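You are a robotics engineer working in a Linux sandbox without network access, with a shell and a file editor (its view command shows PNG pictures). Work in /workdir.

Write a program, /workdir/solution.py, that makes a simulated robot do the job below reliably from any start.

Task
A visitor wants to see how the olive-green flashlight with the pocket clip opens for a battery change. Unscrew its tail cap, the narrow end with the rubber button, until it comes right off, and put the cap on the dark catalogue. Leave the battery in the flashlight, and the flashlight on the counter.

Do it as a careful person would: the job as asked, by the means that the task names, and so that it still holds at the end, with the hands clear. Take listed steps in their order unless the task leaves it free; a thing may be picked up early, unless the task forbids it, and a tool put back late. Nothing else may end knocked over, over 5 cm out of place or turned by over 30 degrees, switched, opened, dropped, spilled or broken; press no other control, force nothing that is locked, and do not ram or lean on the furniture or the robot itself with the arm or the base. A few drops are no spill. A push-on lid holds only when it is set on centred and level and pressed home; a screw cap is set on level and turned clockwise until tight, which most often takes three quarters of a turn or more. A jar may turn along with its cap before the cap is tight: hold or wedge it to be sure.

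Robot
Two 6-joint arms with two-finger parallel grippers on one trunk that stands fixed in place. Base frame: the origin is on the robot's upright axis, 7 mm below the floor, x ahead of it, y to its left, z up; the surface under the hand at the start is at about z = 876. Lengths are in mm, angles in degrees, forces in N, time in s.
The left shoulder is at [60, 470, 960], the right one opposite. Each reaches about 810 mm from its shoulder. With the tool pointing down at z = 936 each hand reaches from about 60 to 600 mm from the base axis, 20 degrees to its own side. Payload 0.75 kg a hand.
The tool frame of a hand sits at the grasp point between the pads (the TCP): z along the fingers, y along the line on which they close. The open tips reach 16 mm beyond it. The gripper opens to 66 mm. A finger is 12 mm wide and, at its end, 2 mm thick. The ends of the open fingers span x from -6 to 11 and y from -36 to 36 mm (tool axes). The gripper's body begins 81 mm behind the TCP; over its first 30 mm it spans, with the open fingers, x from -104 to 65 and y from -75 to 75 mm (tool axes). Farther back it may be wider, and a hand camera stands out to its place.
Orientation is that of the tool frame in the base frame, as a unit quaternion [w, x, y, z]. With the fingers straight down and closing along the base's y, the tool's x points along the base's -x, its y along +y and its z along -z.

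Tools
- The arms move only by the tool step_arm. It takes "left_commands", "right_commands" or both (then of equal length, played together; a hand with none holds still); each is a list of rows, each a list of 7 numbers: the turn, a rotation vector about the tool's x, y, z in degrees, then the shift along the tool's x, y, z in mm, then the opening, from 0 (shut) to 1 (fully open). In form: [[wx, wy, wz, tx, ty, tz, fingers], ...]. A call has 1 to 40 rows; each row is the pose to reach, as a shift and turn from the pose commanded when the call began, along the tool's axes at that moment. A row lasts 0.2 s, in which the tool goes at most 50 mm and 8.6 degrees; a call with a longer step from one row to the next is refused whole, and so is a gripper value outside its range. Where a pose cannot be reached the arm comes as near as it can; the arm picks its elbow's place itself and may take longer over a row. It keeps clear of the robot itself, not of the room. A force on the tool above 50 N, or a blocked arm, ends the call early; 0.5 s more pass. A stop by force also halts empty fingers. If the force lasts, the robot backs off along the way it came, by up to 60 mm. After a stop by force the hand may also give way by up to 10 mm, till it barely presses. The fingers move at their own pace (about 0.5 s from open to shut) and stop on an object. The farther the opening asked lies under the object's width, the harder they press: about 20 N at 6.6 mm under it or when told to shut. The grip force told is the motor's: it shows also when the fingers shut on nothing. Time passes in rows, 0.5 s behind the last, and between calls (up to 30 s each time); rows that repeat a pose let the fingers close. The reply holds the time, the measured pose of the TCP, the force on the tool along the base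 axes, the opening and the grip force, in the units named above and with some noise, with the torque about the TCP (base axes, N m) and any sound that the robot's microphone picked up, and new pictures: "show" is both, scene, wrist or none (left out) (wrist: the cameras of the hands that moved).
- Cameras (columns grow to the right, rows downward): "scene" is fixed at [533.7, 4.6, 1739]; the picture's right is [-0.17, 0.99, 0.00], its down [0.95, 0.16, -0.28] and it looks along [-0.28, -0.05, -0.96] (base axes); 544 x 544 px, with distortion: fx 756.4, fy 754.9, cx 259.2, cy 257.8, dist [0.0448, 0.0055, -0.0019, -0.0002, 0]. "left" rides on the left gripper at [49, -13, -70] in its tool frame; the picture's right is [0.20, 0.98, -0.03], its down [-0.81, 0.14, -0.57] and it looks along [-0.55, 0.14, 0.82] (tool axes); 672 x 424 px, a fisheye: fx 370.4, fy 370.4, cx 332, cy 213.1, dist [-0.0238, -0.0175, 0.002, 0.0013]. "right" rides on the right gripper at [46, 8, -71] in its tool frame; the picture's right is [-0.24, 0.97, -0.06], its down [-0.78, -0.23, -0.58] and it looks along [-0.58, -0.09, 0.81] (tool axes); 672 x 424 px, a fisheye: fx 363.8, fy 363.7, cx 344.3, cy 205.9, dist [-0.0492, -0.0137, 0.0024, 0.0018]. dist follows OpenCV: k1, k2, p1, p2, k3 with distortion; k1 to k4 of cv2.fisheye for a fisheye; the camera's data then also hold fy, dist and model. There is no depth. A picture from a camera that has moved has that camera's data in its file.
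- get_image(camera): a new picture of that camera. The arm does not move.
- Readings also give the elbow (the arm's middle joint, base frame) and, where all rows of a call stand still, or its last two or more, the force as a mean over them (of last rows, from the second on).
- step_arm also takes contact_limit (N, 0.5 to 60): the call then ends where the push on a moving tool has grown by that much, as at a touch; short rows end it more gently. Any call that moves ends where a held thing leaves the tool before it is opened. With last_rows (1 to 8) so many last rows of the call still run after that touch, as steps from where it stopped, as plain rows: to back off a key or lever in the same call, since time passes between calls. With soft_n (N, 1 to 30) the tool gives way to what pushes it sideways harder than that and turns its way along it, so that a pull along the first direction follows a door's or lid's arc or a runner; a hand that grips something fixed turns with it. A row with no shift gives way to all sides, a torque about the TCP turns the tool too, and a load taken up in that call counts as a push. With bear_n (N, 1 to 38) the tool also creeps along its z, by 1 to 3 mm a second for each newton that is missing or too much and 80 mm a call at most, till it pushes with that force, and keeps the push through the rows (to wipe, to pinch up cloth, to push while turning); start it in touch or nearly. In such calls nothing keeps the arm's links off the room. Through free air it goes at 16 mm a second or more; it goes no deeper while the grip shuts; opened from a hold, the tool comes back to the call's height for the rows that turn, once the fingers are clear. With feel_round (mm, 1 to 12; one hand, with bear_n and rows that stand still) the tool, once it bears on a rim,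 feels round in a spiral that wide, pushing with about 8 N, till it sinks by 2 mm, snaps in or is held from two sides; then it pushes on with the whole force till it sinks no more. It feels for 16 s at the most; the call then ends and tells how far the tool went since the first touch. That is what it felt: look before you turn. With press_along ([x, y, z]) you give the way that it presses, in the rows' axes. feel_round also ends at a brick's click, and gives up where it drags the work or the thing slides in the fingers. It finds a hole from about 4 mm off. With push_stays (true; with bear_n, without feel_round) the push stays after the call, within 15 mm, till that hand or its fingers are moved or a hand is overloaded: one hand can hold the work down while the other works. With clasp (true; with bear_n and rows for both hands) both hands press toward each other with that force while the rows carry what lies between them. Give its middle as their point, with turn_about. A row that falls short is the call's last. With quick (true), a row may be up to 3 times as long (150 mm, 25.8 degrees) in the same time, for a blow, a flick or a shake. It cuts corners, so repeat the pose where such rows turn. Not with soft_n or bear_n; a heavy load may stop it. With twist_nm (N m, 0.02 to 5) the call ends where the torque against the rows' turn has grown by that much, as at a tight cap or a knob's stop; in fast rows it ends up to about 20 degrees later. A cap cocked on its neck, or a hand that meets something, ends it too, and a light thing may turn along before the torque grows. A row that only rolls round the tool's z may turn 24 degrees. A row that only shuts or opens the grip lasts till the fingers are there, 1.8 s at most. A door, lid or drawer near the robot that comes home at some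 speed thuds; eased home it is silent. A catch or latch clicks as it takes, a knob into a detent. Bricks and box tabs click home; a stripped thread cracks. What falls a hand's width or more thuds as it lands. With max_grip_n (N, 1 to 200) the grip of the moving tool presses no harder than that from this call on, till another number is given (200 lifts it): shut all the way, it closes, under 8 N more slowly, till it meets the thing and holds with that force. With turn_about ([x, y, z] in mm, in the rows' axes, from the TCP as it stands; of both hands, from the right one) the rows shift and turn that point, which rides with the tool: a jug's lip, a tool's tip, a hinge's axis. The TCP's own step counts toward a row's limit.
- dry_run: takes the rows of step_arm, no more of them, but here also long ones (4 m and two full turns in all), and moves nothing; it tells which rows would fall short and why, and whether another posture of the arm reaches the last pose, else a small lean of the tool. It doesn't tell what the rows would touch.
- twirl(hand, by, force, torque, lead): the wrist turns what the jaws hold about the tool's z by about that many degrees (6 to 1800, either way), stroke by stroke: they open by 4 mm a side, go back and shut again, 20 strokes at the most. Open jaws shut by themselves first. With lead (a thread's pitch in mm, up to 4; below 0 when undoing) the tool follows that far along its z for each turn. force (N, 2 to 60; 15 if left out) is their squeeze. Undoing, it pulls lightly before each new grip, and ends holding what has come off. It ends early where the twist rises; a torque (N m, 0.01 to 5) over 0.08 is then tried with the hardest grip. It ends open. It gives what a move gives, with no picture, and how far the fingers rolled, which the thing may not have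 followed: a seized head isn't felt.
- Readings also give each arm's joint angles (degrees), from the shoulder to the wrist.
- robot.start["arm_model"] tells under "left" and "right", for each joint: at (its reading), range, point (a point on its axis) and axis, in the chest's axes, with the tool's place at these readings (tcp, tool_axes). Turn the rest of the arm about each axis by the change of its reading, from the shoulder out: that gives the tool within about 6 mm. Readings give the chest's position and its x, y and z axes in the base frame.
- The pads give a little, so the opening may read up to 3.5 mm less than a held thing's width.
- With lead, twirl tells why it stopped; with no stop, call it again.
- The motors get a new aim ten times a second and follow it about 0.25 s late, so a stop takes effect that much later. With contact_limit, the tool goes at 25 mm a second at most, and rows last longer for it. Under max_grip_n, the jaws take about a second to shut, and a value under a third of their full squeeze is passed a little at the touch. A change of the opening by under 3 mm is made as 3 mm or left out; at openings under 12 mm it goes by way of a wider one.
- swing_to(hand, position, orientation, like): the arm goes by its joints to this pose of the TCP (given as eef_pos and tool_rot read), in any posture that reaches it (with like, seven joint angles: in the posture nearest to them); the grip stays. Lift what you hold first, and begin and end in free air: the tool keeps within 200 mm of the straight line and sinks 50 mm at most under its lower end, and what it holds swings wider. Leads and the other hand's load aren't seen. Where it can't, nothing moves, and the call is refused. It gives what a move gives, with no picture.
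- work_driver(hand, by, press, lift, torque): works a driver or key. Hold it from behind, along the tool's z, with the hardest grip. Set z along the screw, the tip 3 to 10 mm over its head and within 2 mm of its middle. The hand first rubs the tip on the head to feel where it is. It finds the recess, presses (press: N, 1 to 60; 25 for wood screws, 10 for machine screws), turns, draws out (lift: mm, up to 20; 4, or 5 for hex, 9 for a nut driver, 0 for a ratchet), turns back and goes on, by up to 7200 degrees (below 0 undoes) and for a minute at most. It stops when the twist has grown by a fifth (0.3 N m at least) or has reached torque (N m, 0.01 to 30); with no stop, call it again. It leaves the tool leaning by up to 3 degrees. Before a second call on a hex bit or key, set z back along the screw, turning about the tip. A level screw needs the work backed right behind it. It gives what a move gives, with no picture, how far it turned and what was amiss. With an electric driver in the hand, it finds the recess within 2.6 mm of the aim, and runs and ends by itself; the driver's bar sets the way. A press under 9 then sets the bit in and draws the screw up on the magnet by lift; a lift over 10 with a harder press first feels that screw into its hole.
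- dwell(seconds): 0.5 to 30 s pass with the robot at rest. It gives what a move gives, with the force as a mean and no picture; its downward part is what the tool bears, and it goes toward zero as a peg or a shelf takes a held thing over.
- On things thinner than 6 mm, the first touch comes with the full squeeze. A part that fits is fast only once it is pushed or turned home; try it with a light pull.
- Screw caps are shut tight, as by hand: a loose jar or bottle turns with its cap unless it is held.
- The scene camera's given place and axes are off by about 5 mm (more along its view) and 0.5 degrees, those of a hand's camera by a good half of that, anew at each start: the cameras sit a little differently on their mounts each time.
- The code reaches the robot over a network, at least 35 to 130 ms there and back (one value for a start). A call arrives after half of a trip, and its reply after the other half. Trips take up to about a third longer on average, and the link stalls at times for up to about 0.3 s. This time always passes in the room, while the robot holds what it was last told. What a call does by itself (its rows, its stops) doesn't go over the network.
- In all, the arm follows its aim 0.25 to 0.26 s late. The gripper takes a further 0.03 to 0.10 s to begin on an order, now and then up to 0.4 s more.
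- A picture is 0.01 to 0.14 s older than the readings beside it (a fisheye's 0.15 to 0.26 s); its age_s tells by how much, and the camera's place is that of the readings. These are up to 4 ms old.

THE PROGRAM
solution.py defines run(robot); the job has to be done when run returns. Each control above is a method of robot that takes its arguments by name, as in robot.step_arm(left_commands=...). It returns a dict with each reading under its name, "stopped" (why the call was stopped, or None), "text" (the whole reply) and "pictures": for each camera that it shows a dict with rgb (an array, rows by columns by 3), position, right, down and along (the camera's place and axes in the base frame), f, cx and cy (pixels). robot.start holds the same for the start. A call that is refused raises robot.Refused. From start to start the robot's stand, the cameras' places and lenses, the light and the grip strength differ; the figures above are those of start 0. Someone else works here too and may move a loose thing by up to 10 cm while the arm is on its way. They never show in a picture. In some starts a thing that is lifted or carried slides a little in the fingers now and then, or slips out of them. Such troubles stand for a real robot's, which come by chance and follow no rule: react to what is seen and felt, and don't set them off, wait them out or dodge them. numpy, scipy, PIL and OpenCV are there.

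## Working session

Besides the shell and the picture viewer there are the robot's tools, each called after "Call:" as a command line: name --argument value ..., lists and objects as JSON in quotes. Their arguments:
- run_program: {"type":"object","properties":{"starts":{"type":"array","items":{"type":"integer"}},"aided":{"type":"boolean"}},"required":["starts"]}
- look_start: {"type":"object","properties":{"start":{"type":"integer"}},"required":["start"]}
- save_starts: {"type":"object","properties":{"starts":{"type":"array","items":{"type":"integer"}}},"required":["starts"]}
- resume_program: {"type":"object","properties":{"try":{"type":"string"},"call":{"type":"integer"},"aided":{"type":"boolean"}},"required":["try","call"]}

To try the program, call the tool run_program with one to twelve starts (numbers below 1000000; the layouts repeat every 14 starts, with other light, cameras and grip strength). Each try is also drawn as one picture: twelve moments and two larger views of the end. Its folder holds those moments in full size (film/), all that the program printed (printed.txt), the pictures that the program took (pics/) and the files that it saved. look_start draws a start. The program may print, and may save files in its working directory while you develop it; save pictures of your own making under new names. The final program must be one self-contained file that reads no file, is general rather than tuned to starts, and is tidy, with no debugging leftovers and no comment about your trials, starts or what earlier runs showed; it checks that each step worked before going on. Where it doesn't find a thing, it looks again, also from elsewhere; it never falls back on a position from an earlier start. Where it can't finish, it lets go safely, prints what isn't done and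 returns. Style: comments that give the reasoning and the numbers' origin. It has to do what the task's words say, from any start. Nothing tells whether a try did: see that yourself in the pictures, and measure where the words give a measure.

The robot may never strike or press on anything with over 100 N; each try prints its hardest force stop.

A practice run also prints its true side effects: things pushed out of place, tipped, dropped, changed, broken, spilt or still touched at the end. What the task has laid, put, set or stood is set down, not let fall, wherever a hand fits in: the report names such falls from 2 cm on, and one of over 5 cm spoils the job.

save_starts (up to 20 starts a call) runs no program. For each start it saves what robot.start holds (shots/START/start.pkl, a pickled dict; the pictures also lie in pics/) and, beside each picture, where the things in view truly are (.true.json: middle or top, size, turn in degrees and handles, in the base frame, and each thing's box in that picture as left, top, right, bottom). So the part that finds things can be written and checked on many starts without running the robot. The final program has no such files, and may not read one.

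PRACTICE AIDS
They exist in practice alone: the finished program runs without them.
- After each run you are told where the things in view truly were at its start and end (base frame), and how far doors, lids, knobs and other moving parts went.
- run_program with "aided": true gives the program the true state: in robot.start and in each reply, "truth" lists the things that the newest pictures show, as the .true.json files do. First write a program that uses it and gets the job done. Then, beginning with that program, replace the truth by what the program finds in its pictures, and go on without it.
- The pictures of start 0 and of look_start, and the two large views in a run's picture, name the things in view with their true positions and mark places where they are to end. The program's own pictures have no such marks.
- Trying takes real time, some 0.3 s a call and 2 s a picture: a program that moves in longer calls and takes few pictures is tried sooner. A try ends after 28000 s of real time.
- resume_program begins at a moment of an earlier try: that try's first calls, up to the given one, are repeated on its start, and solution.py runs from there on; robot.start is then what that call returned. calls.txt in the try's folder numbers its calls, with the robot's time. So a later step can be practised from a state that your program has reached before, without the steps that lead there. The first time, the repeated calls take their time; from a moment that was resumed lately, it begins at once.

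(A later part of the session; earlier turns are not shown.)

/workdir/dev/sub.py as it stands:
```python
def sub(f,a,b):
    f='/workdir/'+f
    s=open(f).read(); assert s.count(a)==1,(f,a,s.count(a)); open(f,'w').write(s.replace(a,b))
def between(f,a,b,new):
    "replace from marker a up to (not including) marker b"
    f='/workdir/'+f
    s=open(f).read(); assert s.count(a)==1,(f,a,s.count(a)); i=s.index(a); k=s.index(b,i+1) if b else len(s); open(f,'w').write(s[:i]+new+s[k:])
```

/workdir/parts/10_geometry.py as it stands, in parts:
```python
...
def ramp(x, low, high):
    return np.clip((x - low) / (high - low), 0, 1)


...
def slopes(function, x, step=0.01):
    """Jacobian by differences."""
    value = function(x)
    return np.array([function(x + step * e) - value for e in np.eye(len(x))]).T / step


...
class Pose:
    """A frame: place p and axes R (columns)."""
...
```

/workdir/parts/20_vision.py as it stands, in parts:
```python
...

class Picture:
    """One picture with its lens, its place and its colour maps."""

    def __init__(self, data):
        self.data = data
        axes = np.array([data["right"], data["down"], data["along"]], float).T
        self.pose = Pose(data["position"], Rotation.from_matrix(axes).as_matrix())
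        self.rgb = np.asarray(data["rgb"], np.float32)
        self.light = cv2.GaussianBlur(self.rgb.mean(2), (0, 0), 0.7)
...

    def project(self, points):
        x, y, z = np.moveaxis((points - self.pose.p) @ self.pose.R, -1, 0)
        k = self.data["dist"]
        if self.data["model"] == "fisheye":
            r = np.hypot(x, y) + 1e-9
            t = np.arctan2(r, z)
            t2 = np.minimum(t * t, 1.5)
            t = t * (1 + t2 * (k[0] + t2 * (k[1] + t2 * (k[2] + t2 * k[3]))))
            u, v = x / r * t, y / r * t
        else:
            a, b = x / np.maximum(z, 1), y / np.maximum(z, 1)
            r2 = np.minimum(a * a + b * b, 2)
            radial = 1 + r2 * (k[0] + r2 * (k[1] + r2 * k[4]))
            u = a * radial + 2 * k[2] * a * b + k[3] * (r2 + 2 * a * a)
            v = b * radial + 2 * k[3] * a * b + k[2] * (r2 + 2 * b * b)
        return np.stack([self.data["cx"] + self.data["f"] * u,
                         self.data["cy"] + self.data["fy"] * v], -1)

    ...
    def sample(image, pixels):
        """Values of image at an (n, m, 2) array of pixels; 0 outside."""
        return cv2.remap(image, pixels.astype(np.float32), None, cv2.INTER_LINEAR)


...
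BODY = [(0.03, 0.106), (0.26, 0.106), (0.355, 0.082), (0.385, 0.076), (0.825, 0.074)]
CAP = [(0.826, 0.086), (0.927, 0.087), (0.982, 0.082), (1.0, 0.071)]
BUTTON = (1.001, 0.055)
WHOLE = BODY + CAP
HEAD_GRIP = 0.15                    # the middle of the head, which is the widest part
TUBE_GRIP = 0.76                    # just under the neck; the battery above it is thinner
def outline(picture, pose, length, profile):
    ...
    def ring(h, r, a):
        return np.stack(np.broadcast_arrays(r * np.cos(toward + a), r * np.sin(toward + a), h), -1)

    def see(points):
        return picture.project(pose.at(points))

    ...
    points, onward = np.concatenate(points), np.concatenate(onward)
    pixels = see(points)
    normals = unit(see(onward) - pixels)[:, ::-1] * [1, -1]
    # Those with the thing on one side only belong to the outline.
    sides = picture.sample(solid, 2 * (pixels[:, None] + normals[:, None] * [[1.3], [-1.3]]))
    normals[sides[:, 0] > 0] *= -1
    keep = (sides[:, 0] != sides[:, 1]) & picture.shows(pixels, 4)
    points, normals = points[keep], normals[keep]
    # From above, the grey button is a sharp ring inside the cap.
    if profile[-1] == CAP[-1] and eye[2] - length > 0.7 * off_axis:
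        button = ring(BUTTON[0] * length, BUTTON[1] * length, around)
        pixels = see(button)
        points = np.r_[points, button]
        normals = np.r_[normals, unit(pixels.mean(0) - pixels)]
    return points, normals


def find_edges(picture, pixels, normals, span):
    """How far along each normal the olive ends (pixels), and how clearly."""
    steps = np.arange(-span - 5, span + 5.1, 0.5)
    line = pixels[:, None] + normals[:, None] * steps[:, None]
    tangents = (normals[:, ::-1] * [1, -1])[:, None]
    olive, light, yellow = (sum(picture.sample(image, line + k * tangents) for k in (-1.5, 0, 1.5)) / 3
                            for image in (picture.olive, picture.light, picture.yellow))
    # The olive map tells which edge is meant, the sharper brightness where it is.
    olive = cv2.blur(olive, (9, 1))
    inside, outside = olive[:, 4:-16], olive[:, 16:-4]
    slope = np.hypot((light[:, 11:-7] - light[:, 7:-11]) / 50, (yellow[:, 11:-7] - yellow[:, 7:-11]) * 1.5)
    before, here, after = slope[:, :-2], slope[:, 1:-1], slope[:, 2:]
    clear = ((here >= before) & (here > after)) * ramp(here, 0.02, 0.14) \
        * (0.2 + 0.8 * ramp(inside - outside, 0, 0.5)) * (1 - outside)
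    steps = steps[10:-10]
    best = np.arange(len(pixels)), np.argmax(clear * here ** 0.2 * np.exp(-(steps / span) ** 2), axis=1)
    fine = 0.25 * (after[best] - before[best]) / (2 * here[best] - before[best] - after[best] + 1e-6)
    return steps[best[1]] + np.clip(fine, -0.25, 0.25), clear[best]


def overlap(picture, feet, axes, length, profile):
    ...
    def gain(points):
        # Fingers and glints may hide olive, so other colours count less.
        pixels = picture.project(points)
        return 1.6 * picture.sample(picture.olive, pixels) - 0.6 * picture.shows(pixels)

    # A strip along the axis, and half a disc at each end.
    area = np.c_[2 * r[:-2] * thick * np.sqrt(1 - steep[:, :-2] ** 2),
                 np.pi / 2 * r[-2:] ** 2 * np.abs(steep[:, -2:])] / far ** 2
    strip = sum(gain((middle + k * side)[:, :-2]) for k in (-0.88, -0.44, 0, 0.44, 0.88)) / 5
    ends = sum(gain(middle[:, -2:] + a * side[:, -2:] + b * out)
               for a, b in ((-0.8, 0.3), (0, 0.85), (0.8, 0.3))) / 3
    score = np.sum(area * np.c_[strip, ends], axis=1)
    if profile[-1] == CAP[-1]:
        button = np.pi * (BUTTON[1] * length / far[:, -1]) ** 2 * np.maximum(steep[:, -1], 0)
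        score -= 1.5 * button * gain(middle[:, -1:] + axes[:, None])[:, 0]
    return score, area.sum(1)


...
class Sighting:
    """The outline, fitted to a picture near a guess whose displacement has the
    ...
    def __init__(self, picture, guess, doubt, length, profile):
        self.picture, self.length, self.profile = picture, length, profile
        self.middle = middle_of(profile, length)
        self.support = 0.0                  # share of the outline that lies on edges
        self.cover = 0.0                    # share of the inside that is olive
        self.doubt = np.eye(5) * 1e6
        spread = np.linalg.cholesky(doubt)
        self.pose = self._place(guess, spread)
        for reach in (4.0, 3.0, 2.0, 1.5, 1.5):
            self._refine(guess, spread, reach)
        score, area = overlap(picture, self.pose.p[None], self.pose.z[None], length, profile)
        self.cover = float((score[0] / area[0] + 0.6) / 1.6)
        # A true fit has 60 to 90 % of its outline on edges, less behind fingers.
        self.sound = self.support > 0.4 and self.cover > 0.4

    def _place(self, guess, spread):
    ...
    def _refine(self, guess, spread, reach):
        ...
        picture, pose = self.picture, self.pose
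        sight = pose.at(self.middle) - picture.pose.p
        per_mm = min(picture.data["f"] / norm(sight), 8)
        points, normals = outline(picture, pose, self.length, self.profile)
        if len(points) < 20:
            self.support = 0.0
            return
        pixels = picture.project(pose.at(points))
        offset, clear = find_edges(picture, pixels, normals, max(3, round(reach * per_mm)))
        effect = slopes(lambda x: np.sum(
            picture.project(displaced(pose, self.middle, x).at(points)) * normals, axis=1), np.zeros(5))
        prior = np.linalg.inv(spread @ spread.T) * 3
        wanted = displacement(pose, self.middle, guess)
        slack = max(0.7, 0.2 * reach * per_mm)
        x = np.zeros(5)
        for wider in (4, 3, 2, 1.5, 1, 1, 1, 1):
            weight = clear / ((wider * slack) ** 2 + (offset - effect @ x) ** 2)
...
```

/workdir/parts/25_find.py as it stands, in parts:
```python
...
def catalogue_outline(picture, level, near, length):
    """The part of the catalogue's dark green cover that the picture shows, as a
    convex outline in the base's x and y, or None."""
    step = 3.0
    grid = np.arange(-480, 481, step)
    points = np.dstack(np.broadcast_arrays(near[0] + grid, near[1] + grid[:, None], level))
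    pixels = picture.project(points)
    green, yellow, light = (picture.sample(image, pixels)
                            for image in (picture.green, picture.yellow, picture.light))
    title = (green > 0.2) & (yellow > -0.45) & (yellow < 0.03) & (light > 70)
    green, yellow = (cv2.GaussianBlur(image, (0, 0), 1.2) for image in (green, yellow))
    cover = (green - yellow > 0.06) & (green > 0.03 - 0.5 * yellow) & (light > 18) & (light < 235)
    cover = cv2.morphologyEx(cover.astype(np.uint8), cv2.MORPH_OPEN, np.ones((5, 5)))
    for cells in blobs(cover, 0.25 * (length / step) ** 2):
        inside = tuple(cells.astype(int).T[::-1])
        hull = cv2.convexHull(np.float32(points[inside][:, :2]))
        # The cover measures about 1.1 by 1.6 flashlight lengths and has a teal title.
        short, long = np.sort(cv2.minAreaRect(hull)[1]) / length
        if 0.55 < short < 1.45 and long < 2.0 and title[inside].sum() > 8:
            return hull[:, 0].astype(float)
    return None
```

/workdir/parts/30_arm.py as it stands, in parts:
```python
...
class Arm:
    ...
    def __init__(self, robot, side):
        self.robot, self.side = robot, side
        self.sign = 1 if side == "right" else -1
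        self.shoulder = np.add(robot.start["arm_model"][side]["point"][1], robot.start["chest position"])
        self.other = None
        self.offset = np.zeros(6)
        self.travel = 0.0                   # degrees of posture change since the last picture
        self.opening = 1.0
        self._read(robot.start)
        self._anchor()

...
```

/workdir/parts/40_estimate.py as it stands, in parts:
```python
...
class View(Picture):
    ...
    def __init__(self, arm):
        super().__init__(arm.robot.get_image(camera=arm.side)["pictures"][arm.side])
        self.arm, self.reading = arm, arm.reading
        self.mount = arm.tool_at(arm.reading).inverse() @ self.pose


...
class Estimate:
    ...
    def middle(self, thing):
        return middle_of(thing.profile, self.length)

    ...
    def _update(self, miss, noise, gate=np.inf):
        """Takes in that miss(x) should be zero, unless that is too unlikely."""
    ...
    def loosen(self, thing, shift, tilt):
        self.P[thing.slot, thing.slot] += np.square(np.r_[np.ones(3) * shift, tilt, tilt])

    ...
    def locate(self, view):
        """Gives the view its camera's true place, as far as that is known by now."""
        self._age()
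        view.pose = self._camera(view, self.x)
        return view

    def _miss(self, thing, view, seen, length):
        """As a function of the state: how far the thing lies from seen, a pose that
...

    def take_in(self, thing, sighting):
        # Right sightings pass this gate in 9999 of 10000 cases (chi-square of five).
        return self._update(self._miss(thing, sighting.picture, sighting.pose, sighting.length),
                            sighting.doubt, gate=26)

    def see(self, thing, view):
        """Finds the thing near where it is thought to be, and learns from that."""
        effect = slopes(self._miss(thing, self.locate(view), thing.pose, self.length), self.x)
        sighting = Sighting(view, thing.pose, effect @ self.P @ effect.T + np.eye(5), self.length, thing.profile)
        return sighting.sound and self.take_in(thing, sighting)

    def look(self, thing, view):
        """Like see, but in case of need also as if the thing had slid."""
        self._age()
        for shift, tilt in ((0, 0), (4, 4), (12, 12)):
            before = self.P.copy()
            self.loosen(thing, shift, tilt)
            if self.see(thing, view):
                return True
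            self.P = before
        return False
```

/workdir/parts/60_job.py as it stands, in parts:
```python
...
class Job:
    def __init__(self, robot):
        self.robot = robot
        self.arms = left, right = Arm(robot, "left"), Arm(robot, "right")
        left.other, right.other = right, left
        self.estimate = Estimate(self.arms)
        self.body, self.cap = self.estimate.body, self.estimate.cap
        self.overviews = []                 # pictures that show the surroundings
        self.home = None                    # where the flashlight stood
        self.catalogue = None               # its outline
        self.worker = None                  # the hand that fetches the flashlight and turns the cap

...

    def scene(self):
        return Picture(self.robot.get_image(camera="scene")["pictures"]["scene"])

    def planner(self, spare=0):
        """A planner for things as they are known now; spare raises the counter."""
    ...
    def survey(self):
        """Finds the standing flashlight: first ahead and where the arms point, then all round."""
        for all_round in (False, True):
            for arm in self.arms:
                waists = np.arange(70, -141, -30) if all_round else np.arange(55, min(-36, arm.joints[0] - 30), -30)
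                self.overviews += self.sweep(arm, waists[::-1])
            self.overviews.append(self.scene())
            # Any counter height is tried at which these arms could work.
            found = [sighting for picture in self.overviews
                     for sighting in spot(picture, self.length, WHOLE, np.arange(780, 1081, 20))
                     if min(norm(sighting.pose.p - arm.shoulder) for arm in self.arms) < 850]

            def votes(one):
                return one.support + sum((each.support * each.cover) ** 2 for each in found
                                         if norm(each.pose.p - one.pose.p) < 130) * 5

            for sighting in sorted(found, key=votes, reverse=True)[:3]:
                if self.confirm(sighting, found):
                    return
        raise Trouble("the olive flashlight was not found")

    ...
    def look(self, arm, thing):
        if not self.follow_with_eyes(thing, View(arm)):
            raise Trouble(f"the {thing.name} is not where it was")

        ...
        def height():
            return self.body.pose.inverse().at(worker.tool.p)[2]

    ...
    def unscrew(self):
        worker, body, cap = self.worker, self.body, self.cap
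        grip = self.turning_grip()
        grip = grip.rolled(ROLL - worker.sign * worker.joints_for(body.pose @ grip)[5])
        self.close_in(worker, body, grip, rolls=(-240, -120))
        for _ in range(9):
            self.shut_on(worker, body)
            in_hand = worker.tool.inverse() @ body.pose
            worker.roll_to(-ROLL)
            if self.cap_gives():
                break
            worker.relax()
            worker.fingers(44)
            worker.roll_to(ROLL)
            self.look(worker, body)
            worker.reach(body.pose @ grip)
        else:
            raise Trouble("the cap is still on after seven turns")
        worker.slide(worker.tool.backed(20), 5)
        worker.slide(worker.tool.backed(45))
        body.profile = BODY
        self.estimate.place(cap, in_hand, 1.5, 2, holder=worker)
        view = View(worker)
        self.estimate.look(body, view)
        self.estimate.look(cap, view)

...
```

```bash
cd /workdir && python3 - <<'E'
exec(open('/workdir/dev/sub.py').read())
between('parts/20_vision.py','class Picture:','    def project(self','''class Camera:
    """Takes pictures, and learns its colour cast from the first ones, which look down."""

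    def __init__(self, robot, name):
        self.robot, self.name, self.casts = robot, name, []

    def shoot(self):
        return self.robot.get_image(camera=self.name)["pictures"][self.name]

    def cast(self, tint, light):
        """The commonest tint of the dim parts is that of the grey mat and robot."""
        if len(self.casts) < 5:
            dim = tint[(light > 28) & (light < max(70, np.percentile(light, 30)))][::7]
            cast = np.array([np.percentile(dim[:, 0], 25), np.median(dim[:, 1])])
            for _ in range(8):
                cast = np.average(dim, axis=0, weights=np.exp(-np.sum((dim - cast) ** 2, 1) / 0.005))
            self.casts.append(cast)
        return np.float32(np.median(self.casts, axis=0))


class Picture:
    """A new picture with its lens, its place and its colour maps."""

    def __init__(self, camera):
        self.data = data = camera.shoot()
        axes = np.array([data["right"], data["down"], data["along"]], float).T
        self.pose = Pose(data["position"], Rotation.from_matrix(axes).as_matrix())
        rgb = np.asarray(data["rgb"], np.float32)
        self.light = cv2.GaussianBlur(rgb.mean(2), (0, 0), 0.7)
        # Colour is judged by ratios of the channels, which shading hardly changes.
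        red, green, blue = np.moveaxis(np.log(rgb + 4), 2, 0)
        tint = np.dstack([(red + green) / 2 - blue, green - red])
        # Deep shade is grainy, so there the tint is a mean over more of the shade.
        shade = np.float32(ramp(self.light, 24, 14))[..., None]
        wide = cv2.GaussianBlur(np.dstack([tint * shade, shade]), (0, 0), 3.0)
        tint = (1 - shade) * cv2.GaussianBlur(tint, (0, 0), 1.0) + shade * wide[..., :2] / (wide[..., 2:] + 1e-3)
        self.yellow, self.green = np.moveaxis(tint - camera.cast(tint, self.light), 2, 0).copy()
        # Olive is a dark yellow. Carpet and wood are redder, and lids lighter.
        shade = shade[..., 0]
        self.olive = (ramp(self.yellow - 0.05 * shade, 0.05, 0.13) * ramp(self.light, 135, 90)
                      * ramp(self.green + 0.3 * self.yellow + 0.06 * shade, -0.035, 0.005)
                      * ramp(self.green, 0.25, 0.15))
        # The battery's wrap and the catalogue's title.
        self.teal = ramp(self.green, 0.1, 0.22) * ramp(self.yellow, 0.04, -0.02) * ramp(self.light, 40, 70)
        self.olive_or_teal = np.maximum(self.olive, self.teal)

    def paint(self, profile):
        """How much each pixel has the colour of this part."""
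        return self.olive_or_teal if profile is OPEN else self.olive

''')
sub('parts/20_vision.py','''BUTTON = (1.001, 0.055)
WHOLE = BODY + CAP
''','''BATTERY = [(0.83, 0.058), (0.917, 0.058)]
WHOLE, OPEN = BODY + CAP, BODY + BATTERY
BUTTON = 0.78                       # the cap's button, or the battery's pole: its share of the top's radius
''')
sub('parts/20_vision.py','''    # From above, the grey button is a sharp ring inside the cap.
    if profile[-1] == CAP[-1] and eye[2] - length > 0.7 * off_axis:
        button = ring(BUTTON[0] * length, BUTTON[1] * length, around)
''','''    # From above, the button or the pole is a sharp ring inside the top.
    if eye[2] - height[-1] > 0.7 * off_axis:
        button = ring(height[-1], BUTTON * radius[-1], around)
''')
sub('parts/20_vision.py','def find_edges(picture, pixels, normals, span):','def find_edges(picture, profile, pixels, normals, span):')
sub('parts/20_vision.py','for image in (picture.olive, picture.light','for image in (picture.paint(profile), picture.light')
sub('parts/20_vision.py','1.6 * picture.sample(picture.olive, pixels)','1.6 * picture.sample(picture.paint(profile), pixels)')
sub('parts/20_vision.py','''    if profile[-1] == CAP[-1]:
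        button = np.pi * (BUTTON[1] * length / far[:, -1]) ** 2 * np.maximum(steep[:, -1], 0)
        score -= 1.5 * button * gain(middle[:, -1:] + axes[:, None])[:, 0]
    return score, area.sum(1)
''','''    button = np.pi * (BUTTON * radius[-1] / far[:, -1]) ** 2 * np.maximum(steep[:, -1], 0)
    return score - 1.5 * button * gain(middle[:, -1:] + axes[:, None])[:, 0], area.sum(1)
''')
sub('parts/20_vision.py','find_edges(picture, pixels, normals, max(','find_edges(picture, self.profile, pixels, normals, max(')
sub('parts/20_vision.py','''        self.sound = self.support > 0.4 and self.cover > 0.4
''','''        self.quality = self.support + 0.5 * min(self.cover, 0.9)
        self.sound = self.quality > 0.6 and min(self.support, self.cover) > 0.3
''')
sub('parts/25_find.py','''    green, yellow, light = (picture.sample(image, pixels)
                            for image in (picture.green, picture.yellow, picture.light))
    title = (green > 0.2) & (yellow > -0.45) & (yellow < 0.03) & (light > 70)
''','''    green, yellow, light, teal = (picture.sample(image, pixels)
                                  for image in (picture.green, picture.yellow, picture.light, picture.teal))
    title = (teal > 0.8) & (yellow > -0.45)
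''')
sub('parts/30_arm.py','''        self.robot, self.side = robot, side
''','''        self.robot, self.side, self.camera = robot, side, Camera(robot, side)
''')
sub('parts/40_estimate.py','super().__init__(arm.robot.get_image(camera=arm.side)["pictures"][arm.side])','super().__init__(arm.camera)')
between('parts/40_estimate.py','    def see(self, thing, view):',None,'''    def look(self, thing, view):
        """Finds the thing near where it is thought to be, and learns from that.
        That it has slid is believed only if the outline then fits clearly better."""
        effect = slopes(self._miss(thing, self.locate(view), thing.pose, self.length), self.x)
        fits = []
        for slide, toll in ((0, 0), (4, 0.08), (12, 0.2)):
            doubt = effect @ self.P @ effect.T + (1 + slide ** 2) * np.eye(5)
            sighting = Sighting(view, thing.pose, doubt, self.length, thing.profile)
            if sighting.sound:
                fits.append((sighting.quality - toll, slide, sighting))
        if fits:
            _, least, sighting = max(fits)
            before = self.P
            for slide in (0, 1.5, 4, 12):
                self.P = before.copy()
                self.loosen(thing, slide, slide)
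                if slide <= max(least, 4) and self.take_in(thing, sighting, gate=15):
                    return True
            self.P = before
        return False


''')
sub('parts/40_estimate.py','''    def take_in(self, thing, sighting):
        # Right sightings pass this gate in 9999 of 10000 cases (chi-square of five).
        return self._update(self._miss(thing, sighting.picture, sighting.pose, sighting.length),
                            sighting.doubt, gate=26)
''','''    def take_in(self, thing, sighting, gate=26):
        # Right sightings pass this gate in 9999 of 10000 cases (chi-square of five).
        return self._update(self._miss(thing, sighting.picture, sighting.pose, sighting.length),
                            sighting.doubt, gate)
''')
sub('parts/60_job.py','''    def scene(self):
        return Picture(self.robot.get_image(camera="scene")["pictures"]["scene"])

''','')
sub('parts/60_job.py','self.overviews.append(self.scene())','self.overviews.append(Picture(self.scene))')
sub('parts/60_job.py','''        self.robot = robot
''','''        self.scene = Camera(robot, "scene")
''')
sub('parts/60_job.py','body.profile = BODY','body.profile = OPEN')
E
grep -n "def slide" -A12 parts/30_arm.py
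```

```text
146:    def slide(self, goal, speed=10, learn=True):
147-        """Moves the tool straight to goal."""
148-        path = self.joints_for(self.tool.toward(goal, np.linspace(0, 1, 25)[1:]))
149-        if self.leeway(path).min() < min(-1, self.leeway(self.joints).min()) \
150-                or np.abs(np.diff(path, axis=0)).max() > 30:
151-            raise Trouble(f"the {self.side} hand can't reach that far")
152-        self.follow(path, speed, learn)
153-        return path[-1]
154-
155-    def reach(self, goal, speed=10, within=1.2):
156-        self.settle(self.slide(goal, speed), within)
157-
158-    def creep(self, step):
```

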